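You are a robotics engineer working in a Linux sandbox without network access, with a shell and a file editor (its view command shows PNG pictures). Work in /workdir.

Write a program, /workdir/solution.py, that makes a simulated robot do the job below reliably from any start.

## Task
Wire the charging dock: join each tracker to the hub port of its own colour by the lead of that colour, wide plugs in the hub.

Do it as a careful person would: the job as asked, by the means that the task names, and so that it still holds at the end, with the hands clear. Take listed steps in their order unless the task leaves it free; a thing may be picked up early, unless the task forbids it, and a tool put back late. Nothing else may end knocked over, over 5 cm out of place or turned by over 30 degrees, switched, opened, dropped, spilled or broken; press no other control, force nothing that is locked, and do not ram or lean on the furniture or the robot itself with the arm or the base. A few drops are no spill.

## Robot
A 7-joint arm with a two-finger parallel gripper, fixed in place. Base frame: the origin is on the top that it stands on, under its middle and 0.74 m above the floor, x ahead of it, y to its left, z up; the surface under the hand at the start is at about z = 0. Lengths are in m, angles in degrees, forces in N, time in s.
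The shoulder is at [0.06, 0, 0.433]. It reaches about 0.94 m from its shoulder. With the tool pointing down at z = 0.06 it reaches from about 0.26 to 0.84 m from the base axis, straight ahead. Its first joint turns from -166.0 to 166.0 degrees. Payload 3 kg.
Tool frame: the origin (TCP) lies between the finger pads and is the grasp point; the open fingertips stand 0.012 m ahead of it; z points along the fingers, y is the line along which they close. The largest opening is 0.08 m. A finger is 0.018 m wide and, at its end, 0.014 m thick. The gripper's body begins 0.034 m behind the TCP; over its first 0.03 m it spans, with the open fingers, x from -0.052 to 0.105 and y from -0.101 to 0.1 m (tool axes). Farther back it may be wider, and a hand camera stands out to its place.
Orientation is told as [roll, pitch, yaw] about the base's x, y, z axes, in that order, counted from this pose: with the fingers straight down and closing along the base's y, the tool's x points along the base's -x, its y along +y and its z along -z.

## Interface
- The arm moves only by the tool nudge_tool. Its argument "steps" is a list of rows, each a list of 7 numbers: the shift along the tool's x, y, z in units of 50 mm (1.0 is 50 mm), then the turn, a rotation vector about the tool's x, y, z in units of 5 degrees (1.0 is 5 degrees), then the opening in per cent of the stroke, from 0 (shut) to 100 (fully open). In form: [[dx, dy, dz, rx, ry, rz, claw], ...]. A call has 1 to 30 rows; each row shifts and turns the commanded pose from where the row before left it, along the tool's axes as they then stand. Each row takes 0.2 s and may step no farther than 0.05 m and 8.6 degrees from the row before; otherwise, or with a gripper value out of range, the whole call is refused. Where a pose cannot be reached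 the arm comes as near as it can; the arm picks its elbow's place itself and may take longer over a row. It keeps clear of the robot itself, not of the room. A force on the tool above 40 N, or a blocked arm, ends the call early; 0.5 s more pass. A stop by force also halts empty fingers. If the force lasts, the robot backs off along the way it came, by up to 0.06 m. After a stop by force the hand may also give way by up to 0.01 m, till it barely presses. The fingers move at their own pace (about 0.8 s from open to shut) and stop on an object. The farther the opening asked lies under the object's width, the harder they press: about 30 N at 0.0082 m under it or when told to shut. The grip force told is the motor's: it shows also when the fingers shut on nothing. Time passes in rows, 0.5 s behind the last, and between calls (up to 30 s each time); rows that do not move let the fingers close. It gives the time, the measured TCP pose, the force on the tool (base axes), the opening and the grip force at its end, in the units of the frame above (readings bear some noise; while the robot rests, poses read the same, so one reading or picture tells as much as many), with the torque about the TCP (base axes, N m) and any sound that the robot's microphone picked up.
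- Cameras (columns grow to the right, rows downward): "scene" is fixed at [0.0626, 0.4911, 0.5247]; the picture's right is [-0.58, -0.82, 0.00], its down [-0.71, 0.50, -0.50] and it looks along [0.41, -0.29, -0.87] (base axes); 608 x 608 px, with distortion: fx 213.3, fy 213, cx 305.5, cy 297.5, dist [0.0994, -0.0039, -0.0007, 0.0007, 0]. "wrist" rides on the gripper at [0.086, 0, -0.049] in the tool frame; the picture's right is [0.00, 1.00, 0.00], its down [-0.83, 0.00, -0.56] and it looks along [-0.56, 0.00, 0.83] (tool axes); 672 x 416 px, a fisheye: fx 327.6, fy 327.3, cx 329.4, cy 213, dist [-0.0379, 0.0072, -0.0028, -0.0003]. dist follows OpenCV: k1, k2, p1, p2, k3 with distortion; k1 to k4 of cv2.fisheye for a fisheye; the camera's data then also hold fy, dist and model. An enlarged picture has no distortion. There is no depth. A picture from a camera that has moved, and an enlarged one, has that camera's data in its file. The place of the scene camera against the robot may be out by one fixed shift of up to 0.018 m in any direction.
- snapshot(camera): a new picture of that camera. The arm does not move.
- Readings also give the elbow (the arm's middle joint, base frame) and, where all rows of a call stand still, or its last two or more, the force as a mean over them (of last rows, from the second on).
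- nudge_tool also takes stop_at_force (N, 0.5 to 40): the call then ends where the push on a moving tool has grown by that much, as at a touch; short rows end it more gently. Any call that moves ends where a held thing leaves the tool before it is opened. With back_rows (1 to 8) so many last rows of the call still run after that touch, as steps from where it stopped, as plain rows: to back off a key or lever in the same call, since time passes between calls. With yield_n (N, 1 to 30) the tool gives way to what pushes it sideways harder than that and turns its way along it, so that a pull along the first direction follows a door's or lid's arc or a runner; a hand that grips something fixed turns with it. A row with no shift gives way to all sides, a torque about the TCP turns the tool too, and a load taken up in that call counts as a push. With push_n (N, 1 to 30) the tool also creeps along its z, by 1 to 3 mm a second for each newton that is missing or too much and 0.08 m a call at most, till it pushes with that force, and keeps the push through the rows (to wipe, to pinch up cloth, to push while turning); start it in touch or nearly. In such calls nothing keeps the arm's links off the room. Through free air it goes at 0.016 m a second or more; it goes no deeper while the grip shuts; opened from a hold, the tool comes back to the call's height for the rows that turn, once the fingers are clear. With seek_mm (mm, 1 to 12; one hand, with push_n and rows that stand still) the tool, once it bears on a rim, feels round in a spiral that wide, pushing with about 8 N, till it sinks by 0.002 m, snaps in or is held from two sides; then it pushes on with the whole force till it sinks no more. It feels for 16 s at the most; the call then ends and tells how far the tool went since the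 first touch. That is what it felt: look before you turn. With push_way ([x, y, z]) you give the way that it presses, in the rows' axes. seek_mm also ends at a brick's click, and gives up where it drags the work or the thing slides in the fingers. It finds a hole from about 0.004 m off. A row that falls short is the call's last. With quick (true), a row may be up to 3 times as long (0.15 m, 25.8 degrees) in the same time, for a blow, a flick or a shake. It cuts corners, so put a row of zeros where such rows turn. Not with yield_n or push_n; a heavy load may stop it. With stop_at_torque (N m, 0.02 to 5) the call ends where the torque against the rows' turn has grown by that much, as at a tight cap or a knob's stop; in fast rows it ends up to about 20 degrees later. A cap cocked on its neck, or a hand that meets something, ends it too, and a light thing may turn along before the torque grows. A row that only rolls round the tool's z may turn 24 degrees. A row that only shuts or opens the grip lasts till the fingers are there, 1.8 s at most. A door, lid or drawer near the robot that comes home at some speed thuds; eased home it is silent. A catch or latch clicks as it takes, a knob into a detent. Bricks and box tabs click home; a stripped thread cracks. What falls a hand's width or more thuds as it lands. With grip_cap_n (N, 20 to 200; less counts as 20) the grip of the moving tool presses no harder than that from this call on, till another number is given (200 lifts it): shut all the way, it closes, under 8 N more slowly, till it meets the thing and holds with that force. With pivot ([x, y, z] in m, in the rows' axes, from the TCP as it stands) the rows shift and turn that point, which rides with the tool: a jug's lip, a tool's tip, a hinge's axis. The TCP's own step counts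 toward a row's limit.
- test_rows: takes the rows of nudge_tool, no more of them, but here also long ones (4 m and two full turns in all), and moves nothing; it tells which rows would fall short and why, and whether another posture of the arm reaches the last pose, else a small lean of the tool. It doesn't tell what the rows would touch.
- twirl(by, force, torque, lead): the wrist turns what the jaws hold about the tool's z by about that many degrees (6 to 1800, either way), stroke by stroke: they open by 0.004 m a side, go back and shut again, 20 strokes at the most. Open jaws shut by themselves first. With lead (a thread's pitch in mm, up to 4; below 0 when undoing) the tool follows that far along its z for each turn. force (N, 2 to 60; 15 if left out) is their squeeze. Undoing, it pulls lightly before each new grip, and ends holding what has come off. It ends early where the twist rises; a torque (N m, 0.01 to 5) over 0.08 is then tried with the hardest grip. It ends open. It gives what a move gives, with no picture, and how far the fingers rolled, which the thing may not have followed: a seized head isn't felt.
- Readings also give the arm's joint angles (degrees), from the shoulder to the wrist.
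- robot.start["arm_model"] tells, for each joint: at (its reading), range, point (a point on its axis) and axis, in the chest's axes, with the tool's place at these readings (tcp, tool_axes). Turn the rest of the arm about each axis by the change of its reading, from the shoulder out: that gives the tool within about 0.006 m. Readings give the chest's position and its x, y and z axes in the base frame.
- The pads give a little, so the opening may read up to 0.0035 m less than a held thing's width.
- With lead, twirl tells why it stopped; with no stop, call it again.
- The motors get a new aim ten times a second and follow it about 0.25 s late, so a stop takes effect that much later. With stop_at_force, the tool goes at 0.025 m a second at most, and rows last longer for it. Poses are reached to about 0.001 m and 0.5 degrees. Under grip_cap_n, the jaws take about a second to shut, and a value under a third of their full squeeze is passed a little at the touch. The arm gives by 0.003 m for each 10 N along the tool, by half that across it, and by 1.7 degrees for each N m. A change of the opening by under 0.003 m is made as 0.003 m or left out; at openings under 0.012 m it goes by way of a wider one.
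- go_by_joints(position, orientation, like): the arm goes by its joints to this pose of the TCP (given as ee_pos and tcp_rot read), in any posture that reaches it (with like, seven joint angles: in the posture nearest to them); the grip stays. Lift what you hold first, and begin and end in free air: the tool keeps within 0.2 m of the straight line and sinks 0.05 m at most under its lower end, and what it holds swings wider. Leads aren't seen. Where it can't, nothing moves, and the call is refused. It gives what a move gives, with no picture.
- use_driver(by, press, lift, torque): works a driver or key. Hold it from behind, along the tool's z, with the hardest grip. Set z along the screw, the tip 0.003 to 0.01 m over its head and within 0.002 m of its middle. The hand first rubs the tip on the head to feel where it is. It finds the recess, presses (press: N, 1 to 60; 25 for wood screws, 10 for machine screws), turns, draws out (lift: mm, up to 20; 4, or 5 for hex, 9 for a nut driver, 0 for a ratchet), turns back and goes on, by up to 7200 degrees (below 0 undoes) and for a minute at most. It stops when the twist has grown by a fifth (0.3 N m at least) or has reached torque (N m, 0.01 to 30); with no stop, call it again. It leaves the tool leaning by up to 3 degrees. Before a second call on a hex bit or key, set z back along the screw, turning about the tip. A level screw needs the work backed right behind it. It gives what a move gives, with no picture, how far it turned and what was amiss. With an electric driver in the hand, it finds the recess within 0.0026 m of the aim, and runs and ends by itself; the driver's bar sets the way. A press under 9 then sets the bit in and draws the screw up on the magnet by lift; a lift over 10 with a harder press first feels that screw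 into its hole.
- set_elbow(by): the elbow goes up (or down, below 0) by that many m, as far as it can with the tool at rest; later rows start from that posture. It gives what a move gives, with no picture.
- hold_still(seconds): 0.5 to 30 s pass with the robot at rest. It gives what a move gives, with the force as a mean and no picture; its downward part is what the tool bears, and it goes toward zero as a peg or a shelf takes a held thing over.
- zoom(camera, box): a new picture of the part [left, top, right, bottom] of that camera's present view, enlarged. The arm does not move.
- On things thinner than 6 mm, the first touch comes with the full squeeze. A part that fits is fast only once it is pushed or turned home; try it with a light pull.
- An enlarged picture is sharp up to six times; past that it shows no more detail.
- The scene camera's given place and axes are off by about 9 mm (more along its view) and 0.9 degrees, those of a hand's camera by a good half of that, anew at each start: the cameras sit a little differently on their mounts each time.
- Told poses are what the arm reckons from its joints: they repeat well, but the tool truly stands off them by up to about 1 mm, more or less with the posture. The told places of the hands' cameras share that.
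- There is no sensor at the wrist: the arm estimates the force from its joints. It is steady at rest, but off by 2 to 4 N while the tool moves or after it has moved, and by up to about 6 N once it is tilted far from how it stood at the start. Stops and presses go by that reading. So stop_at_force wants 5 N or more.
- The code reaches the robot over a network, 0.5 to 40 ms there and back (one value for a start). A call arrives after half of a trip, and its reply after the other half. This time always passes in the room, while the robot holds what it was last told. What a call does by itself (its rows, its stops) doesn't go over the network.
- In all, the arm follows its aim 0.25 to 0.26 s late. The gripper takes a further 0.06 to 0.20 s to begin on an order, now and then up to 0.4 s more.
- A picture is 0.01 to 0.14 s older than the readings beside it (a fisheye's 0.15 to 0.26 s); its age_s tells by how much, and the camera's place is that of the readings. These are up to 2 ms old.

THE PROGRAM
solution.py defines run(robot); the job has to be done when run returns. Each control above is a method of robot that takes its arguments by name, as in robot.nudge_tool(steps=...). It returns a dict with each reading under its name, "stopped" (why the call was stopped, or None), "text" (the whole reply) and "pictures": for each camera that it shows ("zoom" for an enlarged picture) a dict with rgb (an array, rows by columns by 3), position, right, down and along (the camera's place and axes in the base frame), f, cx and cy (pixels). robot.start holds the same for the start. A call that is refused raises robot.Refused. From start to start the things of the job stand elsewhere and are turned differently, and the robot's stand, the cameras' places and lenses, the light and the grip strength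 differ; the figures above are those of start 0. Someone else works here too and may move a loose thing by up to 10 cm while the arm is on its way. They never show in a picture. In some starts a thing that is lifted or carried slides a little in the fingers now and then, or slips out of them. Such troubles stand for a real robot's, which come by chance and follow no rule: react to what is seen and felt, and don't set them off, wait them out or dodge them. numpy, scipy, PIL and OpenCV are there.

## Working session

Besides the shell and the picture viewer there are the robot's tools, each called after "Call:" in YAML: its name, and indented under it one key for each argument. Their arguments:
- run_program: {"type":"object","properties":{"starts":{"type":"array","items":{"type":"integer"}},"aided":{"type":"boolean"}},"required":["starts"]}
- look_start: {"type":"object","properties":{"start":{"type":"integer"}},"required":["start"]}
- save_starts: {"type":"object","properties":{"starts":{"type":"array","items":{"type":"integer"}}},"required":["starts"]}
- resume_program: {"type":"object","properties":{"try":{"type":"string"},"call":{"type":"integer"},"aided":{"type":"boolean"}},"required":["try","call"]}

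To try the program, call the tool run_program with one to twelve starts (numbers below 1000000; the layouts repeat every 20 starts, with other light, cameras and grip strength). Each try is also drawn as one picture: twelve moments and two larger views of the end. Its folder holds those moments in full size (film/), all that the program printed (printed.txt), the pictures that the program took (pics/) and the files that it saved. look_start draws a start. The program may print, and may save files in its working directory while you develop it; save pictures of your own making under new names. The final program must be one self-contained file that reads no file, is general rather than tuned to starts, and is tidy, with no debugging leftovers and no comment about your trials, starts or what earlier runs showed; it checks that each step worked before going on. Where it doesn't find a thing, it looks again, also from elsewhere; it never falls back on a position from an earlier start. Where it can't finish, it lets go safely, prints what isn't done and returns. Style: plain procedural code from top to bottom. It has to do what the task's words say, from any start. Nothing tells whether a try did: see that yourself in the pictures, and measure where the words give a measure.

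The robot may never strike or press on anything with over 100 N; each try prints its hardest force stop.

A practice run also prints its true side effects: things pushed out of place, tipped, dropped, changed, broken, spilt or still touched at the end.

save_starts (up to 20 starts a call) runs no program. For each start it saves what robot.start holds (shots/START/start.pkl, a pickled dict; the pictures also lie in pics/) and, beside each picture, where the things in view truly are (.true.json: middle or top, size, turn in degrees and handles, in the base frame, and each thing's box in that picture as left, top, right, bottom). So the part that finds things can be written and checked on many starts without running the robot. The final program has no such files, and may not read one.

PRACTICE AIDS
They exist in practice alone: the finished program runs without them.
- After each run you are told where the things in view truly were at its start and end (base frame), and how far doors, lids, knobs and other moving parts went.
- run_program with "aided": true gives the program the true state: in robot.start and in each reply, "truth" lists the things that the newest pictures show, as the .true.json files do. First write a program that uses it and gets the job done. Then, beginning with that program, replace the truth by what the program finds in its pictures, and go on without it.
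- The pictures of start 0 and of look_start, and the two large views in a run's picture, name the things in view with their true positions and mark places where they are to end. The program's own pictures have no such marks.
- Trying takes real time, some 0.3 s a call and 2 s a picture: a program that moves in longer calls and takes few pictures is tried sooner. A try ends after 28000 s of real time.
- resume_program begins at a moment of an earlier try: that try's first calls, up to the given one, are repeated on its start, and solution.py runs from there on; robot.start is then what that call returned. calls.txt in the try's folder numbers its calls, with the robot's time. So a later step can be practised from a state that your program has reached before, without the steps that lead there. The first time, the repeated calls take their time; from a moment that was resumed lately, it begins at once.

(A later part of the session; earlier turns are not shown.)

```bash
cd /workdir; cat src/g_run.py
```

```text
# ---------------------------------------------------------------- handling plugs

def lift_off(arm, place):
    """Lift the open fingers from a place, first backing off by their lean. Past the ports they open wide, so that nothing stays hooked."""
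    out = place + 0.014 * (UP - max(arm["aim_axes"][:, 2] @ WAY, 0) * WAY)
    fly(arm, leg(place), leg(out, step=0.007), leg(above(out, max(out[2], 0.065)), step=0.025),
        leg(above(out), opening=max(arm["opening"], 0.026), step=0.013))


def let_go(arm, least=0.012):
    """Open just enough, draw back from the plug's shoulder, and lift the fingers."""
    move(arm, leg(opening=max(arm["width"] + 0.004, least)))
    lift_off(arm, arm["aim"] - 0.002 * unit(arm["aim_axes"][:, 0] * (1, 1, 0)))


def come_down(arm, tip, axes, opening=None):
    """Lower the fingertips to a place, feeling the way over the last part. Gives the height by which they fell short."""
    place = tcp_of(tip, axes)
    hover = above(place, CARRY_Z if beyond_the_dock(tip, axes) else max(0.057, place[2] + 0.025))
    if not fly(arm, *rise(arm), leg(above(place), axes, opening, step=0.035), leg(hover, step=0.02)):
        return np.inf
    move(arm, leg(place, step=0.005), stop_at_force=7)
    miss = arm["pos"] - place
    return miss[2] if np.linalg.norm(miss[:2]) < 0.003 else np.inf


def holds_as_meant(arm, bench, plug, hold):
    """Whether the fingers' width is that of the part that they were to close on, with nothing caught beside it."""
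    widths = [BODY[kind][0] for kind in missing(bench, plug["colour"])]
    spans = {"body": [(width - 0.0018, width + 0.0004) for width in widths], "collar": [(0.0035, 0.0062)],
             "any": [(0.0004, width + 0.0004) for width in widths], "cord": [(0.0004, 0.003)]}
    return any(least < arm["width"] < most for least, most in spans.get(hold, ()))


def roll_flat(arm, grip):
    """Roll a plug off its edge and into the gap between the fingers, where its cord can't twist it back.

    The higher finger's edge stands on the plug and draws it aside and down, till the lower finger is on the bench.
    The hand then eases off, so that the fingers don't shut under load. False where they didn't get down beside the plug."""
    level, heel = tool_axes(heading(grip["yaw"]), grip["tilt"]), 0.009 * np.sin(np.radians(grip["tilt"]))
    top = arm["aim"] + FINGERTIP * arm["aim_axes"][:, 2] - 0.002 * UP
    low = above(top + grip["draw"], heel + (grip["opening"] / 2 + FINGER_THICKNESS) * np.sin(np.radians(abs(grip["roll"]))) - 0.0023)
    move(arm, *[leg(tcp_of(tip, grip["axes"]), grip["axes"], step=0.002) for tip in (top, top + grip["draw"] / 2, low)],
         leg(tcp_of(above(low, heel - 0.0008), level), level, rows=4), stop_at_force=22)
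    move(arm, leg(arm["pos"], arm["axes"]))
    return (arm["pos"] + FINGERTIP * arm["axes"][:, 2])[2] < heel + 0.006


def pat_flat(arm):
    """Press the plug between the open fingers onto the bench. A bend in its cord may hold it up askew, so that it jams in a grip."""
    low = arm["aim"]
    move(arm, leg(low + 0.02 * UP, step=0.007), leg(opening=0.005))
    move(arm, leg(low + 0.003 * UP, step=0.003), stop_at_force=14)
    print("pat", round((arm["pos"] - low)[2] * 1000, 1))  #dbg


def take(arm, bench, plug, grip):
    """Close the fingers on a plug and draw it clear. False, with the hand up again, where they hold nothing or too much."""
    left = come_down(arm, grip["tip"] + grip["run-in"], grip["axes"], grip["opening"])
    sweeps = np.linalg.norm(grip["run-in"]) > 0.005
    if grip["hold"] == "rolling":
        landed = left < 0.016 and roll_flat(arm, grip)
    else:
        landed = left < (0.002 if sweeps else 0.0045) * (1 if bench["tries"][port_of(plug)] < 4 else 3)
    if landed:
        if grip["run-in"].any():
            move(arm, leg(tcp_of(grip["tip"], grip["axes"]) + UP * max(left, 0), grip["axes"], step=0.005), stop_at_force=10)
        move(arm, leg(opening=0))
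        grip["tip"] = arm["pos"] + FINGERTIP * arm["axes"][:, 2]
        if grip["hold"] in ("body", "any") and abs(arm["width"] - 0.0084) < 0.0006:
            plug["on edge"], grip["hold"] = True, "any"
            bench["on edge"].add(port_of(plug))
        if grip["hold"] == "rolling" and holds_as_meant(arm, bench, plug, "body"):
            grip["hold"] = "body"
        if holds_as_meant(arm, bench, plug, grip["hold"]):
            if move(arm, *[leg(arm["aim"] + shift, step=0.005) for shift in grip["way out"]], stop_at_force=10):
                return True
        print("take failed", round(left * 1000, 1), arm["width"])  #dbg
        jammed = grip["hold"] == "body" and 0 < arm["width"] - BODY[plug["kind"]][0] < 0.004
        move(arm, leg(opening=max(grip["opening"], arm["width"] + 0.004)))
        if jammed:
            pat_flat(arm)
    else: print("take failed", round(left * 1000, 1))  #dbg
    lift_off(arm, arm["aim"])
    return False


def free_spots(arm, bench, plug, grip):
    """Poses (x, y, yaw) for laying a plug down, the best first: clear of other leads, and where its own cord lets it lie.

    The plug stays on its side of its mate, as each crossing of the two twists the cord. Places where it lay to no avail cost more."""
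    colour, side = plug["colour"], bench["curl"] * (1 if plug["kind"] == "wide" else -1)
    ends = seats(bench, colour) + [other["pose"][0] for other in bench["plugs"] if other["colour"] == colour]
    end = ends[0] if ends else plug["pose"][0] - 0.06 * side
    if side * (plug["pose"][0] - end) < -0.03:
        side = -side
    if bench["waiting"] == mate_of(port_of(plug)):
        end = bench["ports"][bench["waiting"]]
    used = max(grip["cord"], 0.03)
    tries, laid = bench["tries"][port_of(plug)], bench["laid"][port_of(plug)]
    chance = np.random.default_rng(tries)
    places = [(x, y) for x in np.arange(-0.26, 0.255, 0.015) for y in (0.06, 0.08, 0.10, 0.12, 0.145, 0.17) if -0.13 < side * (x - end) < 0.22]
    spots = []
    for (x, y), price in zip(places, crowding(bench, colour, places)):
        gap = side * (x - end)
        price += 0.6 * (tries > 1) * chance.random() + 6 * np.linalg.norm(plug["pose"][:2] - (x, y)) + 3 * abs(x - bench["ports"][port_of(plug)]) \
            + 3 * np.exp(-(gap / 0.04) ** 2) + np.interp(gap, (-0.13, 0.05), (5, 0))
        price += sum(1.5 * np.exp(-(np.linalg.norm(place - (x, y)) / 0.035) ** 2) + 0.4 * (y < 0.11) for place in laid)
        if y < 0.1 and (plug["on edge"] or bench["waiting"] and abs(x) < 3 * HUB_PITCH):
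            price += 3
        splay = np.arctan2(x - end - 0.06 * side, 0.13)
        for turn in np.arange(-3, 4) * 0.3:
            behind = np.array([x, y, 0]) + (COLLAR_END - used) * heading(WAY_YAW + turn)
            spare = slack(bench, colour, behind, used)
            bend = np.arccos(heading(WAY_YAW + turn) @ unit(behind - (end, 0.067, 0)))
            strain = 25 * max(0.08 - spare + 0.03 * (bend - np.sin(bend)), 0)
            if behind[1] < 0.24 and spare > 0:
                spots.append((price + abs(turn - splay) + 0.5 * abs(turn) + strain, x, y, WAY_YAW + turn))
    return [spot[1:] for spot in sorted(spots)]


def lay_off(arm, bench, plug, opening):
    """Let go of a plug that was moved on the bench, and enter it as the one to go on with."""
    let_go(arm, opening)
    bench["plugs"].append(plug)
    bench["moved"] = port_of(plug)


def put_down(arm, bench, plug, grip):
    """Lay the held plug on a free part of the bench. One that dangles by its cord is turned only once it is there."""
    height = max(grip["tip"][2] - plug["pose"][2] + LYING_Z, 0)
    askew = plug["pose"][3] - grip["yaw"]
    if grip["hold"] == "cord":
        reach = spin(-grip["yaw"] * UP) @ (plug["pose"][:3] - grip["tip"])
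    else:
        askew = np.pi * round(askew / np.pi)
        reach = -grip["place"] * heading(askew)
    tip, axes = above(arm["aim"] + FINGERTIP * arm["aim_axes"][:, 2], height), arm["aim_axes"]
    refused = set()
    for x, y, yaw in free_spots(arm, bench, plug, grip):
        to = above(np.array([x, y, 0]) - spin((yaw - askew) * UP) @ reach, height)
        to_axes = tool_axes(heading(yaw - askew), grip["tilt"], grip["roll"] * (grip["hold"] != "body"))
        if yaw in refused or not hand_clear(arm, bench, to, to_axes, 0.022):
            continue
        if in_reach(arm, (above(arm["aim"]), arm["aim_axes"]), (above(to), to_axes), (tcp_of(to, to_axes), to_axes)):
            plug = dict(plug, pose=np.array([x, y, LYING_Z, yaw]))
            tip, axes = to, to_axes
            break
        refused.add(yaw)
    print("put down", (plug["pose"][:2] * 1000).round(), round((np.degrees(plug["pose"][3]) + 270) % 360 - 180))  #dbg
    if grip["hold"] == "cord":
        fly(arm, *rise(arm), leg(above(tip), step=0.02))
    come_down(arm, tip, axes)
    bench["laid"][port_of(plug)].append(plug["pose"][:2])
    lay_off(arm, bench, plug, 0.012 if grip["hold"] == "cord" else 0.022)


def carry(arm, bench, to, axes):
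    """Lift the held plug and bring the hand to a pose. Past seated leads it goes nose first, so that they slide off its cord."""
    start = above(arm["aim"])
    slanted = spin(UP * np.sign(to[0] - start[0])) @ axes
    by_way_of = [(start + 0.25 * (to - start), slanted), (to, slanted)]
    if len(bench["seated"]) < 2 or abs(to[0] - start[0]) < 0.08 \
            or not in_reach(arm, (start, arm["aim_axes"]), *by_way_of, (to, axes)):
        by_way_of = []
    return fly(arm, leg(start, step=0.02), *[leg(*pose, step=0.03) for pose in by_way_of], leg(to, axes, step=0.03), leg())


def see_in_hand(arm, bench, plug, expected, doubted):
    """The kind and pose of the held plug, which should be near the expected pose. None where no picture shows it.

    It is taken to have kept its height and pitch, unless that is doubted or the picture plainly tells otherwise.
    The pads set a body square, but a collar lets the plug swing and roll."""
    view, stacks = sharp_edges(look(arm, 200, (330, 278)))
    by_collar = arm["width"] < 0.009
    play = np.diag([0.001, 0.002, 0.004, 0.05, 0.15, 0.4] if by_collar else [0.001, 0.004, 0.0025, 0.03, 0.1, 0.001])
    play[3, 0], play[4, 2] = -COLLAR_HOLD * by_collar * play[3, 3], -COLLAR_HOLD * by_collar * play[4, 4]
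    plainly = 0 if doubted else 0.04 if by_collar else 0.13
    fits = []
    for kind in missing(bench, plug["colour"]):
        if by_collar or abs(arm["width"] - BODY[kind][0]) < 0.002:
            score, level = fit_held(view, stacks, kind, expected, play[[0, 1, 3, 5]] * [[1], [1.5], [1], [0.3]], 3)
            free_score, free = fit_held(view, stacks, kind, expected, play, 8)
            print("in hand", kind, round(score, 2), ((level - expected) * 1000).round(1), round(free_score, 2), ((free - expected) * 1000).round(1))  #dbg
            fits.append((max(score, free_score), kind, free if free_score > score + plainly else level))
    score, kind, pose = max(fits, key=lambda fit: fit[0], default=(0, None, None))
    return (kind, pose) if score > 0.42 and abs(pose[4]) < 0.5 else None


def line_up(arm, bench, port, pose):
    """With the held plug home in the port: the tool's place and axes, and the plug's pose. None where the hand has no room.

    The plug is set square and its nose a little high, as it dips under the push, or as nearly so as there is room for."""
    pitches, rolls = (0.04, 0, *np.clip(pose[4], (-0.05, -0.1), (0.07, 0.1))), (0, *np.clip(pose[5], (-0.1, -0.2), (0.1, 0.2)))
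    for pitch, roll in sorted(itertools.product(pitches, rolls), key=lambda lean: 2 * abs(lean[0] - 0.04) + abs(lean[1])):
        seated = np.r_[home_pose(bench, port) - (0, 0, pitch * SEATED_Y, 0), pitch, roll]
        turn = plug_frames(seated).T @ plug_frames(pose)
        home, axes = seated[:3] - turn @ (pose[:3] - arm["pos"]), turn @ arm["axes"]
        if abs(axes[2, 1]) < 0.35 and hand_clear(arm, bench, home + FINGERTIP * axes[:, 2], axes, arm["width"]):
            return home, axes, seated
    return None


def collar_grip(arm, bench, pose):
    """The grip on the collar of a plug that sits in its port at this pose, with the fingers as upright as there is room for."""
    way = heading(pose[3])
    tip = pose[:3] + COLLAR_HOLD * way - 0.008 * UP
    tilt = next((tilt for tilt in (5, 11, 17) if hand_clear(arm, bench, tip + 0.008 * WAY, tool_axes(WAY, tilt - 3), 0.005)), 23)
    return {"hold": "collar", "place": COLLAR_HOLD, "tilt": tilt, "roll": 0, "yaw": pose[3], "axes": tool_axes(way, tilt),
            "opening": 0.015, "tip": tip, "run-in": -0.002 * way, "cord": 0.0, "way out": []}


def press(arm, travel=0.017):
    """Press the held plug into its port, hard, and ease off again.

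    The hand is led a little down and nose up, against the way in which the arm gives."""
    onward = leg(arm["aim"] + travel * (WAY - 0.12 * UP), spin(3 * travel * NOSE_UP) @ arm["aim_axes"], step=0.003)
    still_pushing = move(arm, onward, stop_at_force=34)
    print("press", arm["snapped"], still_pushing, arm["width"], arm["reply"]["force"])  #dbg
    if still_pushing:
        move(arm, leg(arm["pos"], arm["axes"]))


def push_home(arm, bench, plug, hold, home, unsure):
    """From just before the port, press the plug in; home is where the TCP would then be. Where it doesn't snap, press on its shoulder.

    Where its line is unsure it feels for the port first. One that doesn't sink then may yet sit in a stiff port's mouth.
    Tells whether the plug went in."""
    farthest, axes = TIP[plug["kind"]] - SEATED_Y - 0.002, arm["aim_axes"]
    arm["snapped"] = False
    if unsure:
        move(arm, leg(rows=3), push_n=25, seek_mm=3.5, push_way=(axes.T @ WAY).tolist())
        arm["aim"], arm["aim_axes"] = arm["pos"], arm["axes"]
        short = arm["pos"][1] - home[1]
        print("seek", "snap" * arm["snapped"], round(short * 1000, 1), arm["reply"].get("the tool went since the first touch"))  #dbg
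        astray = abs(arm["pos"][0] - home[0]) > 0.0045 or not holds_as_meant(arm, bench, plug, hold)
        if short < -0.005 or astray and not arm["snapped"]:
            return False
        if arm["snapped"]:
            return True
        if short > farthest - 0.0005:
            move(arm, leg(home - short * WAY, axes, step=0.001))
    press(arm, arm["aim"][1] - home[1] + (0.006 if hold == "body" else 0.012))
    if arm["snapped"]:
        return True
    short = arm["pos"][1] - home[1] + 0.0005
    print("short", round(short * 1000, 1))  #dbg
    if not -0.005 < short < farthest:
        return False
    if hold == "body":
        grip = collar_grip(arm, bench, home_pose(bench, port_of(plug)) + (0, farthest, 0, 0))
        move(arm, leg(opening=arm["width"] + 0.004))
        move(arm, leg(tcp_of(grip["tip"], grip["axes"]), grip["axes"], step=0.007), leg(rows=2), leg(opening=0))
    if holds_as_meant(arm, bench, plug, "collar"):
        press(arm)
    return True


def plug_in(arm, bench, plug, grip):
    """Carry the held plug to its port, push it home, let go and look. False, still holding it, where it didn't go in.

    A plug that is held by its collar feels for the port only as a last resort, since that tips it in the fingers."""
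    axes = carry_axes(grip)
    home, seated = tcp_of(seated_tip(bench, plug, grip), axes), np.r_[home_pose(bench, port_of(plug)), 0, 0]
    if not carry(arm, bench, above(home - 0.04 * WAY), axes):
        return False
    for attempt in range(3):
        expected = seated + np.r_[arm["pos"] - home, 0, 0, 0]
        seen = holds_as_meant(arm, bench, plug, grip["hold"]) and see_in_hand(arm, bench, plug, expected, attempt == 1)
        if not seen:
            return False
        plug["kind"], pose = seen
        lined_up = line_up(arm, bench, port_of(plug), pose)
        if not lined_up:
            if abs(pose[5]) > 0.3:
                plug["on edge"] = True
                bench["on edge"].add(port_of(plug))
            return False
        home, axes, seated = lined_up
        before = home - WAY * (TIP[plug["kind"]] - SEATED_Y + 0.0025)
        unsure = attempt > 1 if grip["hold"] == "collar" else attempt > 0 or abs(pose[4]) > 0.03
        if fly(arm, leg(before - 0.006 * WAY + 0.02 * UP, axes, step=0.02), leg(before - 0.004 * WAY, step=0.008), leg(before)) \
                and push_home(arm, bench, plug, grip["hold"], home, unsure):
            let_go(arm)
            bench["limits"][port_of(plug)], bench["missed"][port_of(plug)] = 0.0, []
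            confirm_seat(arm, bench, port_of(plug))
            return True
        fly(arm, leg(before - 0.004 * WAY, axes, step=0.006), leg(above(home - 0.04 * WAY), step=0.02), leg())
    return False


def deliver(arm, bench, plug, grip):
    """Bring the held plug into its port if it is held for that, else to a better place on the bench."""
    bench["plugs"] = [other for other in bench["plugs"] if port_of(other) != port_of(plug)]
    if grip["cord"] > STIFF_CORD:
        lay_off(arm, bench, plug, 0.012)
        return
    if grip["hold"] in ("body", "collar") and not bench["waiting"]:
        if plug_in(arm, bench, plug, grip):
            return
        bench["missed"][port_of(plug)].append(grip)
    if arm["width"] > 0.0004:
        put_down(arm, bench, plug, grip)
    else:
        let_go(arm)


def seated_plug(port, pose):
    return {"colour": port[0], "kind": port[1], "pose": pose, "score": 1.0, "on edge": False, "wideness": 0.0}


def unplug(arm, bench, port):
    """Draw a tracker's plug out by its body and lay it on the bench, so that the twist can go out of its cord. Its mate goes next."""
    pose = look_at_seat(arm, bench, port)
    if port not in bench["seated"]:
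        return
    print("=====", *port, "unplug")  #dbg
    grip = dict(collar_grip(arm, bench, pose), hold="body", place=-0.005, tilt=14, axes=tool_axes(WAY, 14), opening=0.019,
                tip=pose[:3] - 0.005 * WAY - 0.003 * UP)
    bench["seated"].remove(port)
    bench["proud"].discard(port)
    if take(arm, bench, seated_plug(port, pose), grip):
        if move(arm, leg(arm["aim"] - 0.014 * WAY, step=0.001), leg(arm["aim"] - 0.025 * WAY, step=0.006)):
            bench["waiting"] = mate_of(port)
            put_down(arm, bench, seated_plug(port, pose), grip)
            bench["waiting"], bench["moved"] = None, mate_of(port)
            bench["patience"][mate_of(port)] = bench["tries"][mate_of(port)] + 7
            return
        let_go(arm)
    bench["seated"].add(port)
    look_at_seat(arm, bench, port)


def handle(arm, bench, port, plug):
    """One try at a loose plug. One that doesn't show, or shows badly, may be in its port after all; else it is sought along its cord.

    A wide plug that its cord keeps on edge, or that can't be got in for another reason, has its other end freed."""
    bench["tries"][port] += 1
    bench["moved"] = None
    at_port = plug is None or (plug["score"] < 0.7 and np.linalg.norm((plug["pose"] - home_pose(bench, port))[:2]) < 0.025)
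    if at_port and bench["tries"][port] > 1:
        look_at_seat(arm, bench, port)
        if port in bench["seated"]:
            return
    missed = bench["missed"][port]
    doubtful = plug is None or (len(missed) % 2 and (plug["score"] < 0.6 or missed[-2:] == [None, None]))
    seen = guess_plug(arm, bench, port) if doubtful else inspect(arm, bench, plug)
    if not seen:
        missed.append(None)
        return
    plug, view, evidence = seen
    twisted = plug["on edge"] or port in bench["on edge"]
    plug["on edge"] |= twisted and 0 < plug["score"] < 0.86
    bench["on edge"].discard(port)
    print("=====", plug["colour"], plug["kind"], round(plug["score"], 2), (plug["pose"][:2] * 1000).round(1), round((np.degrees(plug["pose"][3]) + 270) % 360 - 180), plug["on edge"], round(plug["wideness"], 2))  #dbg
    if port[1] == "wide" and mate_of(port) in bench["seated"] and bench["tries"][port] % (3 if twisted else 12) == 0:
        unplug(arm, bench, mate_of(port))
        return
    grip = plan_grip(arm, bench, plug, view, evidence)
    if grip and grip["hold"] == "cord":
        follow_arch(arm, bench, plug, grip, view)
    if grip and take(arm, bench, plug, grip):
        missed.clear()
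        deliver(arm, bench, plug, grip)
    else:
        missed.append(grip)
        bench["moved"] = port if grip and grip["hold"] == "rolling" else None


def make_room(arm, bench, plug, other):
    """Lay another plug aside, so that this one can go next."""
    bench["waiting"] = port_of(plug)
    handle(arm, bench, port_of(other), other)
    bench["waiting"], bench["moved"] = None, port_of(plug)


def reseat(arm, bench, port):
    """One try at a plug that isn't known to be home: press it in, or on every third try draw it out and plug it in anew.

    Where the fingers missed it, it may droop from its port; then it is taken lower down and laid on the bench."""
    pose = look_at_seat(arm, bench, port)
    bench["reseated"][port] += 1
    if port not in bench["proud"]:
        return
    print("=====", *port, "proud")  #dbg
    bench["seated"].remove(port)
    droop = 0.008 * (len(bench["missed"][port]) % 3)
    plug = seated_plug(port, pose - (0, 0, droop, 0))
    grip = collar_grip(arm, bench, plug["pose"])
    arm["snapped"] = False
    if take(arm, bench, plug, grip):
        bench["missed"][port] = []
        straight = above(np.array([bench["ports"][port], arm["aim"][1]]), arm["aim"][2])
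        move(arm, leg(straight, tool_axes(WAY, grip["tilt"]), step=0.003))
        if droop or bench["reseated"][port] % 3 == 0:
            bench["proud"].remove(port)
            fly(arm, leg(arm["aim"] - 0.02 * WAY, step=0.005))
            deliver(arm, bench, plug, dict(grip, hold="any") if droop else grip)
            return
        press(arm)
        let_go(arm)
    else:
        bench["missed"][port].append(grip)
    confirm_seat(arm, bench, port)


def find_ports(arm):
    """The ports' places, measured anew where the first pictures of the dock don't agree."""
    for afresh in (False, True, True):
        hub = search_hub(arm, afresh)
        ports = hub and measure_dock(arm, hub)
        if ports:
            return ports
    return None


def first_look(arm, ports):
    """What is known of the bench after one look over it. Curl tells on which side of the narrow plugs the wide ones lie."""
    bench = {"ports": ports, "seated": set(), "proud": set(), "on edge": set(), "plugs": [], "moved": None, "waiting": None,
             "limits": dict.fromkeys(ports, 0.0), "tries": dict.fromkeys(ports, 0), "reseated": dict.fromkeys(ports, 0),
             "patience": dict.fromkeys(ports, 9),
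             "missed": {port: [] for port in ports}, "laid": {port: [] for port in ports},
             "map": {colour: np.zeros(MAP_SHAPE, np.float32) for colour in COLOURS}}
    survey(arm, bench)
    places = {port_of(plug): plug["pose"][0] for plug in bench["plugs"]}
    gaps = [x - places.get(mate_of(port), x) for port, x in places.items() if port[1] == "wide"]
    overlaps = {(upper, plug["colour"]) for plug in bench["plugs"] for upper in HUES
                if upper != plug["colour"] and overlap(bench, plug, upper) > 0}
    middles = {colour: np.mean([x for port, x in places.items() if port[0] == colour] or [np.inf]) for colour in COLOURS}
    return dict(bench, curl=1 if sum(gaps) >= 0 else -1, overlaps=overlaps, middles=middles)


def run(robot):
    arm = {"robot": robot, "mount": np.zeros(7), "opening": 0.08, "origin": np.zeros(3), "frame": np.eye(3),
           "popped": False, "snapped": False}
    note(arm, robot.start)
    ports = find_ports(arm)
    if ports is None:
        print("Not done: the dock's ports were not found, so no lead is plugged in.")
        return
    print(ports)  #dbg
    arm["opening"] = 0.022
    bench = first_look(arm, ports)
    surveys, checked = 0, False
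    for _ in range(MOST_STEPS):
        proud = [port for port in sorted(bench["proud"]) if bench["reseated"][port] < MOST_RESEATS]
        lost = [port for port in lost_ports(bench) if bench["tries"][port] < MOST_TRIES]
        plug = next_plug(bench)
        if arm["popped"] or not (plug or proud or checked):
            check_seats(arm, bench)
            checked = True
        elif lost and surveys < (1 if plug else 2):
            survey(arm, bench, closely=surveys > 0)
            surveys += 1
        elif proud or plug or lost:
            seated = len(bench["seated"])
            if proud:
                reseat(arm, bench, proud[0])
            elif plug and in_the_way(bench, plug):
                make_room(arm, bench, plug, in_the_way(bench, plug))
            else:
                handle(arm, bench, port_of(plug) if plug else min(lost, key=bench["tries"].get), plug)
            checked = False
            if len(bench["seated"]) != seated or not bench["plugs"]:
                surveys = 0
        else:
            break
        if arm["reply"]["t"] > LIMIT: break  #dbg
    fly(arm, *rise(arm), leg(np.array([0.0, 0.15, 0.18]), tool_axes(WAY, 30)))
    look(arm)  #dbg
    left = [f"{kind} {colour}" for colour, kind in ports if (colour, kind) not in bench["seated"] - bench["proud"]]
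    print("Not done: these plugs are not in their ports: " + ", ".join(left) if left else "All five leads are plugged in.")
LIMIT = 1000  #dbg
```

```bash
cd /workdir; cat src/a_base.py src/b_arm.py
```

```text
"""Wire the charging dock: each lead joins the hub port and the tracker of its colour."""
import functools
import itertools

import cv2
import numpy as np
from scipy import ndimage
from scipy.optimize import least_squares, linear_sum_assignment
from scipy.spatial import ConvexHull
from scipy.spatial.transform import Rotation

UP = np.array([0.0, 0.0, 1.0])
COLOURS = ("red", "yellow", "green", "blue", "white")
HUES = {"red": 3.0, "yellow": 52.0, "green": 125.0, "blue": 217.0}

# The dock's build, in its own frame: x along it, y out of the ports' face, z up from the bench.
HUB_PITCH = 0.029
HUB_TOP = 0.0562
LABEL_WIDTH = 0.0222
TOP_LABEL_Y = (-0.0019, -0.0226)
FRONT_LABEL_Z = (0.0448, 0.0532)
PORT_Z = 0.034
RIMS = {"wide": (0.0139, 0.0063), "narrow": (0.0097, 0.0043)}
FIRST_TRACKER, TRACKER_PITCH = 0.118, 0.072

# The plugs' build: width and thickness of the body and of the metal tip, lengths from the body's middle, and where that rests.
BODY = {"wide": (0.0158, 0.009), "narrow": (0.0118, 0.009), "on edge": (0.009, 0.013)}
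METAL = {"wide": (0.012, 0.0042), "narrow": (0.0083, 0.0023)}
TIP = {"wide": 0.0225, "narrow": 0.020}
SHOULDER = -0.013
COLLAR_HOLD = SHOULDER - 0.0106
COLLAR_END = -0.0225
LYING_Z = 0.0045
SEATED_Y = 0.0147
CORD_LENGTH, CORD_STEP = 0.34, 0.004

# Held by more cord than this, a plug can only be dragged.
STIFF_CORD = 0.065

# Once the dock is measured, all places are told in its frame. WAY leads into the ports.
WAY = np.array([0.0, -1.0, 0.0])
WAY_YAW = -np.pi / 2
NOSE_UP = np.cross(WAY, UP)
CARRY_Z = 0.09
BENCH_EDGE = 0.245
EDGE_DIRECTIONS = 16
MAP_CORNER, MAP_CELL, MAP_SHAPE = np.array([-0.42, 0.0]), 0.001, (300, 840)

# How much it matters to catch a bit of a loose cord, of a plug, or of a cord that is plugged in.
LOOSE, THICK, TIED = 0.24, 0.48, 0.6
MOST_TRIES, MOST_RESEATS, MOST_STEPS = 30, 9, 120

# The robot's build: the corner of the plate that it stands on, and its hand in the tool frame.
PLATE_CORNER = np.array([0.156, 0.221, 0.101])
FINGERTIP = 0.012
CAMERA_AT = np.array([0.0855, 0.0, -0.0495])
FINGER_THICKNESS = 0.014
TOOL_DOWN = np.diag([-1.0, 1.0, -1.0])


def unit(v):
    return v / (np.linalg.norm(v, axis=-1, keepdims=True) + 1e-12)


def spin(rotvec):
    return Rotation.from_rotvec(rotvec).as_matrix()


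def heading(angle):
    return np.array([np.cos(angle), np.sin(angle), 0.0])


def angle_between(a, b):
    return np.degrees(np.linalg.norm(Rotation.from_matrix(a.T @ b).as_rotvec()))


# ---------------------------------------------------------------- cameras

def make_view(picture, mount=None):
    """A picture with its camera; mount holds the shift, turn and focal error found by calibration."""
    view = dict(picture)
    view["told_axes"] = Rotation.from_matrix(np.array([picture[k] for k in ("right", "down", "along")]).T).as_matrix()
    return mounted(view, np.zeros(7) if mount is None else mount)


def mounted(view, mount):
    told = view["told_axes"]
    return dict(view, axes=told @ spin(mount[3:6]), centre=view["position"] + told @ mount[:3],
                focal=view["f"] * (1 + mount[6]))


def lens_radius(view, tangent):
    """Distance from the picture's middle, in focal lengths, of a ray that has this tangent."""
    k = view.get("dist")
    if k is None:
        return tangent
    if view["model"] == "fisheye":
        a = np.arctan(tangent)
        return a * np.polyval([k[3], k[2], k[1], k[0], 1.0], a * a)
    return tangent * np.polyval([k[1], k[0], 1.0], tangent * tangent)


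def project(view, points):
    q = (points - view["centre"]) @ view["axes"]
    xy = q[..., :2] / np.maximum(q[..., 2:], 1e-3)
    if view.get("dist") is not None:
        r = np.linalg.norm(xy, axis=-1, keepdims=True) + 1e-9
        xy = xy * lens_radius(view, r) / r
    return xy * view["focal"] + [view["cx"], view["cy"]]


def rays(view, pixels):
    xy = (np.asarray(pixels, float) - [view["cx"], view["cy"]]) / view["focal"]
    if view.get("dist") is not None:
        tangents = np.tan(np.linspace(0, 1.3 if view["model"] == "fisheye" else 1.15, 400))
        r = np.linalg.norm(xy, axis=-1, keepdims=True) + 1e-9
        xy = xy * np.interp(r, lens_radius(view, tangents), tangents) / r
    return np.concatenate([xy, np.ones_like(xy[..., :1])], -1) @ view["axes"].T


def on_level(view, pixels, z):
    d = rays(view, pixels)
    return view["centre"] + d * (z - view["centre"][2]) / np.minimum(d[..., 2:], -1e-3)


def in_picture(view, pixels, margin=4):
    rows, columns = view["rgb"].shape[:2]
    return (pixels.min(-1) > margin) & (pixels[..., 0] < columns - margin) & (pixels[..., 1] < rows - margin)


def sample(image, pixels):
    """The picture's values at pixels of any shape (..., 2)."""
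    flat = pixels.reshape(-1, 2).astype(np.float32)
    padded = np.resize(flat, (len(flat) // 1024 + 1, 1024, 2))
    values = cv2.remap(image, padded[..., 0], padded[..., 1], cv2.INTER_LINEAR, borderMode=cv2.BORDER_REPLICATE)
    return values.reshape(-1, *image.shape[2:])[:len(flat)].reshape(pixels.shape[:-1] + image.shape[2:])


def balanced(rgb):
    """The picture without its colour cast, as floats. What was burnt out stays white."""
    image = rgb.astype(np.float32)
    some = image[::6, ::6].reshape(-1, 3)
    top = some.max(1)
    grey = some[(top > 50) & (top < 250) & (some.min(1) > 0.65 * top)]
    if len(grey) > 50:
        cast = np.median(grey / grey.mean(1, keepdims=True), axis=0)
        image = np.minimum(image * (cast.max() / cast), 255)
    return image


def hue_and_strength(image):
    """The hue and saturation of a balanced picture. Yellow pales where red and green are both burnt out, so there it counts double."""
    hue, strength, value = cv2.split(cv2.cvtColor(image, cv2.COLOR_RGB2HSV))
    burnt = np.clip((image[..., :2].min(-1) - 240) / 12, 0, 1)
    return hue, np.maximum(strength, np.minimum(strength * (1 + burnt), 0.45)) * np.clip(value / 40, 0, 1)


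def near_hue(hue, colour):
    return np.abs((hue - HUES[colour] + 180) % 360 - 180) < 24


# ---------------------------------------------------------------- the arm

def tool_axes(way, tilt, roll=0.0):
    """Fingers leaning by tilt degrees from straight down toward the level direction way, camera ahead, rolled about way."""
    t = np.radians(tilt)
    x, z = way * np.cos(t) + UP * np.sin(t), way * np.sin(t) - UP * np.cos(t)
    return spin(way * np.radians(roll)) @ np.array([x, np.cross(z, x), z]).T


def bearing(axes):
    """How far the hand is turned from facing along WAY. The wrist's end stops lie near half a turn."""
    return np.arctan2(axes[0, 0], -axes[1, 0])


def tcp_of(tip, axes):
    """The TCP's place with the fingertips' middle at tip."""
    return tip - FINGERTIP * axes[:, 2]


def note(arm, reply):
    """Keep the readings of a reply, in the frame that the arm works in."""
    arm["reply"] = reply
    arm["pos"] = (np.array(reply["ee_pos"], float) - arm["origin"]) @ arm["frame"]
    arm["axes"] = arm["frame"].T @ Rotation.from_euler("xyz", reply["tcp_rot"], degrees=True).as_matrix() @ TOOL_DOWN
    arm["width"] = reply["gripper_width"]
    arm["popped"] |= "pop" in str(reply.get("heard", ""))
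    arm["snapped"] |= "snap" in str(reply.get("heard", ""))
    if reply["stopped"] or "aim" not in arm:
        arm["aim"], arm["aim_axes"] = arm["pos"], arm["axes"]
    return reply


def work_from(arm, origin, frame):
    """Leave the base frame for one with this origin and these axes."""
    arm["aim"], arm["aim_axes"] = (arm["aim"] - origin) @ frame, frame.T @ arm["aim_axes"]
    arm["origin"], arm["frame"] = origin, frame
    note(arm, arm["reply"])


def leg(pos=None, axes=None, opening=None, step=0.045, rows=1):
    """One stretch of a move; what is left out stays as it is."""
    return pos, axes, opening, step, rows


def rows_of(arm, legs, most_turn):
    """The rows that run these legs, and the commanded pose and opening after each."""
    rows, aims = [], []
    pos, axes, opening = arm["aim"], arm["aim_axes"], arm["opening"]
    for to, to_axes, to_opening, step, least in legs:
        to, to_axes = pos if to is None else to, axes if to_axes is None else to_axes
        opening = opening if to_opening is None else to_opening
        halfway = [((pos + to) / 2, tool_axes(WAY, 14))] if abs(bearing(to_axes) - bearing(axes)) > 3 else []
        for end, end_axes in halfway + [(to, to_axes)]:
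            turn = Rotation.from_matrix(axes.T @ end_axes).as_rotvec()
            count = int(np.ceil(max(least, np.linalg.norm(end - pos) / step, np.degrees(np.linalg.norm(turn)) / most_turn)))
            shift = (end - pos) / count
            for _ in range(count):
                rows.append(np.r_[axes.T @ shift / 0.05, np.degrees(turn) / count / 5, opening / 0.0008].tolist())
                pos, axes = pos + shift, axes @ spin(turn / count)
                aims.append((pos, axes, opening))
    return rows, aims


def in_reach(arm, *poses):
    """Whether the arm could pass through these poses in turn."""
    if any(abs(bearing(axes)) > 2.8 for _, axes in poses):
        return False
    rows, _ = rows_of(arm, [leg(pos, axes, step=1.0) for pos, axes in poses], 60)
    return "every row is in reach" in arm["robot"].test_rows(steps=rows)["text"]


def move(arm, *legs, **options):
    """Run the legs, in as few calls as may be. False where the arm was stopped."""
    rows, aims = rows_of(arm, legs, 8.3)
    for first in range(0, len(rows), 30):
        arm["aim"], arm["aim_axes"], arm["opening"] = aims[min(first + 30, len(rows)) - 1]
        if note(arm, arm["robot"].nudge_tool(steps=rows[first:first + 30], **options))["stopped"]:
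            return False
    return True


def fly(arm, *legs):
    """A move that ends in free air, where the measured pose has to agree with the commanded one."""
    done = move(arm, *legs)
    arrived = np.linalg.norm(arm["pos"] - arm["aim"]) < 0.004 and angle_between(arm["axes"], arm["aim_axes"]) < 2.5
    share = 0.6 if arrived else 1.0
    arm["aim"] = arm["aim"] + share * (arm["pos"] - arm["aim"])
    arm["aim_axes"] = arm["aim_axes"] @ spin(share * Rotation.from_matrix(arm["aim_axes"].T @ arm["axes"]).as_rotvec())
    return done and arrived


def above(pos, z=CARRY_Z):
    return np.array([pos[0], pos[1], z])


def rise(arm):
    """The legs, if any, that bring the hand straight up to where it may travel."""
    return [leg(above(arm["aim"]), step=0.025)] if arm["aim"][2] < CARRY_Z - 0.01 else []


def look(arm, size=None, middle=(330, 208)):
    """A picture from the hand: the whole of it, or a square of that size enlarged."""
    if size is None:
        picture = arm["robot"].snapshot(camera="wrist")["pictures"]["wrist"]
    else:
        left, top = int(np.clip(middle[0] - size / 2, 0, 672 - size)), int(np.clip(middle[1] - size / 2, 0, 416 - size))
        picture = arm["robot"].zoom(camera="wrist", box=[left, top, left + size, top + size])["pictures"]["zoom"]
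    view = make_view(picture, arm["mount"])
    return dict(view, centre=(view["centre"] - arm["origin"]) @ arm["frame"], axes=arm["frame"].T @ view["axes"],
                tool=arm["pos"], tool_axes=arm["axes"])


def camera_to(arm, place, way, tilt):
    """Bring the hand's camera to that place and let the arm come to rest."""
    axes = tool_axes(way, tilt)
    return fly(arm, *rise(arm), leg(place - axes @ CAMERA_AT, axes), leg())
```

```bash
cd /workdir; cat src/e_bench.py src/d_qheld.py
```

```text
# ---------------------------------------------------------------- keeping track of the bench

def missing(bench, colour):
    return [kind for kind in TIP if (colour, kind) not in bench["seated"]]


def seats(bench, colour):
    return [bench["ports"][colour, kind] for kind in TIP if (colour, kind) in bench["seated"]]


def port_of(plug):
    return plug["colour"], plug["kind"]


def mate_of(port):
    return port[0], "wide" if port[1] == "narrow" else "narrow"


def lost_ports(bench):
    return [port for port in bench["ports"] if port not in bench["seated"] and port not in map(port_of, bench["plugs"])]


@functools.lru_cache(maxsize=None)
def map_points():
    columns, rows = np.meshgrid(np.arange(MAP_SHAPE[1]), np.arange(MAP_SHAPE[0]))
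    return np.stack([MAP_CORNER[0] + columns * MAP_CELL, MAP_CORNER[1] + rows * MAP_CELL, 0 * rows + 0.003], -1)


def plainly_seen(view, evidence, point, margin):
    """Whether a place on the bench lies in the picture with that much room round it, and not behind the hand."""
    pixels = project(view, point + margin * box_corners((-1, 1), (0, 1), (0,)))
    ahead = project(view, point + margin * WAY)
    return in_picture(view, np.vstack([pixels, ahead])).all() and sample(evidence["clear"], pixels).min() > 0.5


def update_plugs(bench, view, evidence, colour):
    """Merge what a picture shows of a colour's loose plugs with what was known of them."""
    kinds = missing(bench, colour)
    fresh = [plug for plug in find_plugs(view, evidence, colour, seats(bench, colour))
             if plainly_seen(view, evidence, plug["pose"][:3], 0.012) and abs(plug["pose"][0]) < 0.40 and plug["pose"][1] < 0.29]
    older = [plug for plug in bench["plugs"] if plug["colour"] == colour and not plainly_seen(view, evidence, plug["pose"][:3], 0.02)]
    for plug in older:
        plug["score"] = min(plug["score"], 0.7)
    kept = []
    for plug in sorted(fresh + older, key=lambda p: -p["score"]):
        if len(kept) < len(kinds) and all(np.linalg.norm(plug["pose"][:2] - other["pose"][:2]) > 0.011 for other in kept):
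            kept.append(plug)
    kept.sort(key=lambda p: -p["wideness"])
    if len(kept) == 1 and kept[0]["wideness"] < 0:
        kinds = kinds[-1:]
    for plug, kind in zip(kept, kinds):
        plug["kind"] = kind
    bench["plugs"] = [plug for plug in bench["plugs"] if plug["colour"] != colour] + kept


def look_down(arm, bench, x, y, height, size):
    """Take a picture from straight above a place and enter the leads and plugs in it: (view, evidence)."""
    camera_to(arm, np.array([x, y, height]), WAY, np.clip(np.degrees(np.arctan2(y + 0.01, height)), 22, 32))
    view = look(arm, size, (330, 170))
    evidence = bench_evidence(view)
    pixels = project(view, map_points())
    seen = in_picture(view, pixels) & (sample(evidence["clear"], pixels) > 0.9)
    for colour in COLOURS:
        bench["map"][colour][seen] = sample(evidence["cords"][colour], pixels[seen]) > 0.55
        if missing(bench, colour):
            update_plugs(bench, view, evidence, colour)
    return view, evidence


def along_the_dock(arm, bench, count):
    """Places spread along the row of ports, the nearer end first."""
    places = np.linspace(min(bench["ports"].values()) + 0.03, max(bench["ports"].values()), count)
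    return places if arm["pos"][0] < places.mean() else places[::-1]


def survey(arm, bench, closely=False):
    """Look over the whole bench in front of the dock."""
    bench["plugs"] = []
    if not closely:
        for x in along_the_dock(arm, bench, 3):
            look_down(arm, bench, x, 0.14, 0.27, 330)
    else:
        for y in (0.06, 0.17):
            for x in along_the_dock(arm, bench, 4):
                look_down(arm, bench, 1.15 * x, y, 0.21, 320)
    print("survey", [(p["colour"][0] + p["kind"][0], round(p["score"], 2), *(p["pose"][:2] * 1000).round().astype(int).tolist(), round((np.degrees(p["pose"][3]) + 270) % 360 - 180)) for p in bench["plugs"]])  #dbg


def inspect(arm, bench, plug):
    """Look at a plug from right above: (plug, view, evidence), or None where it isn't there any more."""
    for _ in range(3):
        place = plug["pose"][:3]
        x, y, _ = place - 0.025 * heading(plug["pose"][3])
        view, evidence = look_down(arm, bench, x, np.clip(y, 0.075, 0.19), 0.21, 330)
        near = [other for other in bench["plugs"]
                if other["colour"] == plug["colour"] and plainly_seen(view, evidence, other["pose"][:3], 0.012)
                and (other["kind"] == plug["kind"] or np.linalg.norm(other["pose"][:3] - place) < 0.025)]
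        if not near:
            return None
        plug = min(near, key=lambda other: np.linalg.norm(other["pose"][:3] - place) + 0.03 * (other["kind"] != plug["kind"]))
        if np.linalg.norm(plug["pose"][:3] - place) < 0.025:
            break
    return plug, view, evidence


def guess_plug(arm, bench, port):
    """Follow the cord of a plug that doesn't show from its other end, and take the plug to lie where the cord is lost to view.

    Gives (plug, view, evidence), or None where the other end isn't known either."""
    ends = [plug["pose"] for plug in bench["plugs"] if port_of(plug) == mate_of(port)]
    if mate_of(port) in bench["seated"]:
        ends = [home_pose(bench, mate_of(port))]
    if not ends:
        return None
    end = ends[0]
    middle = np.mean(np.r_[map_points()[bench["map"][port[0]] > 0, 0], end[0]])
    x, y, _ = (np.clip(middle, end[0] - 0.1, end[0] + 0.1), 0.12, 0) + 0.025 * heading(2.0 * bench["tries"][port])
    view, evidence = look_down(arm, bench, x, y, 0.27, 400)
    places, directions, _ = follow_cord(view, evidence, port[0], end, lying, CORD_LENGTH, gap=0.15)
    pose = np.r_[places[-1, :2] - COLLAR_END * heading(directions[-1])[:2], LYING_Z, directions[-1]]
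    return {"colour": port[0], "kind": port[1], "pose": pose, "score": 0.0, "on edge": False, "wideness": 0.0,
            "hidden cord": min(CORD_LENGTH - CORD_STEP * len(places), 0.08)}, view, evidence


def home_pose(bench, port):
    return np.array([bench["ports"][port], SEATED_Y, PORT_Z, WAY_YAW])


def judge_seat(view, evidence, bench, port):
    """Enter whether a picture from above shows this plug in its port, and whether it stands proud or askew. Gives its pose."""
    home, fits = home_pose(bench, port), []
    for turn in (0, -0.2, 0.2):
        score, pose = fit_plug(view, evidence[port[0]], plug_outline(*BODY[port[1]]), home + (-SEATED_Y * turn, 0, 0, turn),
                               (0.0007, 0.003, 0.04))
        fits.append((score - abs(turn) / 2, pose))
    score, pose = max(fits, key=lambda fit: fit[0])
    askew = pose[3] - WAY_YAW
    print("seat", *port, round(score, 2), ((pose - home) * 1000).round(1))  #dbg
    bench["seated"].discard(port)
    bench["proud"].discard(port)
    if score > 0.45 and abs(pose[0] + pose[1] * askew - home[0]) < 0.003 and pose[1] < TIP[port[1]] + 0.001:
        bench["seated"].add(port)
        bench["plugs"] = [plug for plug in bench["plugs"] if port_of(plug) != port]
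        if pose[1] > bench["limits"][port] or abs(askew) > 0.12 + 0.06 * bench["reseated"][port]:
            bench["proud"].add(port)
    return pose


def look_at_seat(arm, bench, port):
    return judge_seat(*look_down(arm, bench, bench["ports"][port], 0.06, 0.21, 380), bench, port)


def confirm_seat(arm, bench, port):
    """Look at a plug that was just pushed, and note how far out it may show from now on. It isn't home before it has snapped."""
    bench["seated"].add(port)
    if arm["snapped"]:
        bench["limits"][port] = SEATED_Y + 0.003
    pose = look_at_seat(arm, bench, port)
    if port not in bench["proud"]:
        bench["limits"][port] = np.clip(pose[1], SEATED_Y - 0.0008, SEATED_Y + 0.0005) + 0.0025


def check_seats(arm, bench):
    """Look at every plug that should be seated, and once more from right above at those that don't seem to be."""
    ports, places = sorted(bench["seated"]), along_the_dock(arm, bench, 3)
    for x in places:
        near = [port for port in ports if places[np.abs(places - bench["ports"][port]).argmin()] == x]
        if near:
            view, evidence = look_down(arm, bench, x, 0.035, 0.22, 380)
            for port in near:
                judge_seat(view, evidence, bench, port)
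    for port in ports:
        if port not in bench["seated"] - bench["proud"]:
            look_at_seat(arm, bench, port)
    arm["popped"] = False


# ---------------------------------------------------------------- choosing the next plug

def covering(bench, colour, place):
    """How much the lead of that colour, once plugged in, would be in the way of taking a plug at this place."""
    a, b = bench["ports"][colour, "wide"], bench["ports"][colour, "narrow"]
    share = np.linspace(0, 1, 60)
    bow = np.c_[a + (b - a) * np.interp(share, (0, 0.14, 0.4, 0.6, 0.86, 1), (0, 0.02, 0.35, 0.65, 0.98, 1)),
                np.interp(share, (0, 0.4, 0.5, 0.6, 1), (0, 0.14, 0.155, 0.14, 0))]
    x, y = place[:2]
    beneath = np.exp(-(min(abs(x - a), abs(x - b)) / 0.035) ** 2) * np.interp(y, (0.05, 0.09), (1.5, 0))
    return np.exp(-(np.linalg.norm(bow - (x, y), axis=1).min() / 0.02) ** 2) + beneath


def in_bight(bench, colour, place):
    """Whether a place lies between the two strands of a lead whose ends are both loose."""
    corners = [(plug["pose"][:3] - back * heading(plug["pose"][3]))[:2]
               for plug in bench["plugs"] if plug["colour"] == colour for back in (0, CORD_LENGTH / 2)]
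    return len(corners) == 4 and cv2.pointPolygonTest(cv2.convexHull(np.float32(corners)), tuple(map(float, place[:2])), False) > 0


def overlap(bench, plug, colour):
    """1 where the lead of that colour lies over this plug's cord close behind it, -1 where it passes beneath, else 0.

    The upper cord shows in a gap of the lower one."""
    middle = (plug["pose"][:2] - 0.04 * heading(plug["pose"][3])[:2] - MAP_CORNER) / MAP_CELL
    own, other = (cv2.getRectSubPix(bench["map"][name], (141, 141), middle.round().tolist()) for name in (plug["colour"], colour))
    own_gaps, other_gaps = (cv2.morphologyEx(part, cv2.MORPH_BLACKHAT, cv2.getStructuringElement(cv2.MORPH_ELLIPSE, (25, 25)))
                            for part in (own, other))
    cells = (other * own_gaps - own * other_gaps)[25:-25, 25:-25].sum()
    return np.sign(cells) * (abs(cells) > 5)


def first_end_price(bench, plug):
    """The trouble of beginning a lead with this plug: its mate should not come to lie under the port, nor far across it.

    A narrow mate near the dock is easily rolled onto its edge by a cord that is led across it."""
    price = 3 * (plug["on edge"] and bench["tries"][port_of(plug)] > 0)
    for mate in bench["plugs"]:
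        if port_of(mate) == mate_of(port_of(plug)):
            port, side = bench["ports"][port_of(plug)], np.sign(mate["pose"][0] - plug["pose"][0])
            gap, span = side * (mate["pose"][0] - port), side * (bench["ports"][port_of(mate)] - port)
            price += 2 * np.exp(-(gap / 0.045) ** 2) + (gap < 0) * (1.5 * (span > 0) - 6 * gap) + np.interp(gap, (-0.16, -0.11), (5, 0))
            price += (mate["kind"] == "narrow" and gap < -0.03) * np.interp(mate["pose"][1], (0.08, 0.12), (3, 0))
    near = np.linalg.norm(map_points()[::2, ::2] - plug["pose"][:3], axis=-1) < 0.018
    return price + sum(layer[::2, ::2][near].sum() for name, layer in bench["map"].items() if name != plug["colour"]) / 40


def held_back(bench, plug):
    """Whether a narrow plug waits for its wide mate, which is under way. Were it plugged in first, their cord would keep its twist."""
    mate = mate_of(port_of(plug))
    return plug["kind"] == "narrow" and mate not in bench["seated"] and 0 < bench["tries"][mate] < bench["patience"][mate]


def next_plug(bench):
    """Lead by lead from the hub outward, since finished leads crowd the bench before the hub.

    A plug that was just moved comes first. One that gives trouble waits, and so does a lead that another one lies on."""
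    left = [plug for plug in bench["plugs"] if bench["tries"][port_of(plug)] < MOST_TRIES and not held_back(bench, plug)]
    pinned = {lower for upper, lower in bench["overlaps"] if not seats(bench, upper)}

    def rank(plug):
        colour, tries = plug["colour"], bench["tries"][port_of(plug)]
        return (port_of(plug) != bench["moved"], tries // 5 + (tries > 0 and plug["score"] < 0.5),
                -len(seats(bench, colour)), colour in pinned, abs(bench["middles"][colour]), first_end_price(bench, plug))

    return min(left, key=rank, default=None)


def in_the_way(bench, plug):
    """A plug to lay aside before this one is plugged in: one that its lead would snare, or one that lies under its port."""
    colour, port = plug["colour"], bench["ports"][port_of(plug)]
    others = [other for other in bench["plugs"] if bench["tries"][port_of(other)] < 2]
    snared = [other for other in others
              if other["colour"] != colour and in_bight(bench, colour, other["pose"]) and overlap(bench, other, colour) < 0]
    beneath = [other for other in others if port_of(other) != port_of(plug) and abs(other["pose"][0] - port) < 0.042
               and other["pose"][1] < (0.085 if other["colour"] == colour else 0.045 * (plug["kind"] == "wide"))]
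    return next(iter(snared + beneath), None)


# ---------------------------------------------------------------- seeing the plug in the hand

def hull_marks(corners, radius):
    """Marks along the edges of a convex body that is rounded off by radius.

    A row holds the mark's place, the normals of the two faces that meet there, the edge's direction, and the radius."""
    hull, marks = ConvexHull(corners), []
    for face, corner in itertools.product(range(len(hull.simplices)), range(3)):
        other = hull.neighbors[face, corner]
        normals = hull.equations[[face, other], :3]
        a, b = corners[np.delete(hull.simplices[face], corner)]
        count = round(np.linalg.norm(b - a) / 0.0022) * (other > face and normals[0] @ normals[1] < 0.999)
        marks += [np.r_[a + (b - a) * (index + 0.5) / count, normals.ravel(), unit(b - a), radius] for index in range(count)]
    return marks


@functools.lru_cache(maxsize=None)
def plug_marks(kind):
    """The marks on a plug's body and on its metal tip, without those that the tip hides."""
    sides, front, radius = np.array([-0.5, 0.5]), 0.0134, 0.0014
    (width, thickness), (tip_width, tip_thickness) = BODY[kind], METAL[kind]
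    body = box_corners((SHOULDER + radius, front - radius), sides * (width - 2 * radius), sides * (thickness - 2 * radius))
    metal = np.vstack([box_corners((front, TIP[kind] - 0.0022), sides * tip_width, sides * tip_thickness),
                       box_corners((TIP[kind],), sides * (tip_width - tip_thickness / 4), sides * tip_thickness / 2)])
    shown = [mark for mark in hull_marks(body, radius) if mark[0] < front - 1.1 * radius or abs(mark[1]) > tip_width / 2]
    return np.array(shown + hull_marks(metal, 0))


def sharp_edges(view):
    """For each of some directions, a picture that is near 1 on sharp edges that run that way. Soft shadows don't count.

    Gives the view at half its size, and the stack of pictures with the edges spread more and less widely."""
    image = cv2.resize(np.sqrt(view["rgb"].astype(np.float32) + 20), None, fx=0.5, fy=0.5, interpolation=cv2.INTER_AREA)
    y, x = np.mgrid[-12:13, -12:13]
    layers = []
    for angle in np.arange(EDGE_DIRECTIONS) * np.pi / EDGE_DIRECTIONS:
        along, across = x * np.cos(angle) + y * np.sin(angle), y * np.cos(angle) - x * np.sin(angle)
        step, beside = across * np.exp(-(along / 6) ** 2 - (across / 1.4) ** 2), np.exp(-(along / 2) ** 2 - (np.abs(across) - 3.5) ** 2)
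        edge = np.linalg.norm(cv2.filter2D(image, -1, 2 * step / np.abs(step).sum()), axis=-1)
        edge = np.maximum(edge - 1.3 * cv2.filter2D(edge, -1, beside / beside.sum()), 0)
        layers.append(edge / (edge + 0.15))
    stack = np.vstack(layers)
    spread = [cv2.GaussianBlur(cv2.dilate(stack, cv2.getStructuringElement(cv2.MORPH_ELLIPSE, (2 * size + 1,) * 2)), (0, 0), 0.7 * size)
              for size in (4, 2, 1)]
    return dict(view, focal=view["focal"] / 2, cx=view["cx"] / 2 - 0.25, cy=view["cy"] / 2 - 0.25), spread + [stack]


def held_scores(view, stack, marks, poses):
    """How well the outline of a plug at each pose lies on the edges of the picture, up to 1."""
    frames = plug_frames(poses)
    eyes = np.einsum("nij,nj->ni", frames, view["centre"] - poses[:, :3])
    places, left, right, directions, radii = np.split(marks, (3, 6, 9, 12), 1)
    facing_left, facing_right = (eyes @ normals.T - (places * normals).sum(1) for normals in (left, right))
    pose, mark = np.nonzero(facing_left * facing_right < 0)
    outward = unit(np.abs(facing_right[pose, mark, None]) * left[mark] + np.abs(facing_left[pose, mark, None]) * right[mark])
    dashes = np.stack([places[mark] + radii[mark] * outward + end * directions[mark] for end in (-0.001, 0.001)], 1)
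    pixels = project(view, dashes @ frames[pose] + poses[pose, None, :3])
    dx, dy = (pixels[:, 1] - pixels[:, 0]).T
    layer, size = np.round(np.arctan2(dy, dx) * EDGE_DIRECTIONS / np.pi) % EDGE_DIRECTIONS, stack.shape[1]
    found = sample(stack, np.clip(pixels.mean(1), 0, size - 1) + np.outer(layer, (0, size)))
    return np.bincount(pose, np.hypot(dx, dy) * found, len(poses)) / (np.bincount(pose, np.hypot(dx, dy), len(poses)) + 60)


def fit_held(view, stacks, kind, expected, play, count):
    """The best pose of a held plug, refined from that many unlike guesses: (score, pose). The rows of play are its likely errors."""
    marks = plug_marks(kind)

    def ranked(stage, guesses):
        return guesses[np.argsort(0.002 * (guesses ** 2).sum(1) - held_scores(view, stacks[stage], marks, expected + guesses @ play))]

    firsts = []
    for guess in ranked(0, 1.3 * np.random.default_rng(0).normal(size=(1500 * count, len(play))))[:200]:
        if all(np.linalg.norm(guess - other) > 1.2 for other in firsts):
            firsts.append(guess)
    ends = [narrow_down(ranked, first, 0.1 * np.eye(len(play)), np.repeat(range(len(stacks)), 3), 30 * len(play)) for first in firsts[:count]]
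    pose = expected + ranked(-1, np.array(ends))[0] @ play
    return float(held_scores(view, stacks[-1], marks, pose[None])[0]), pose
```

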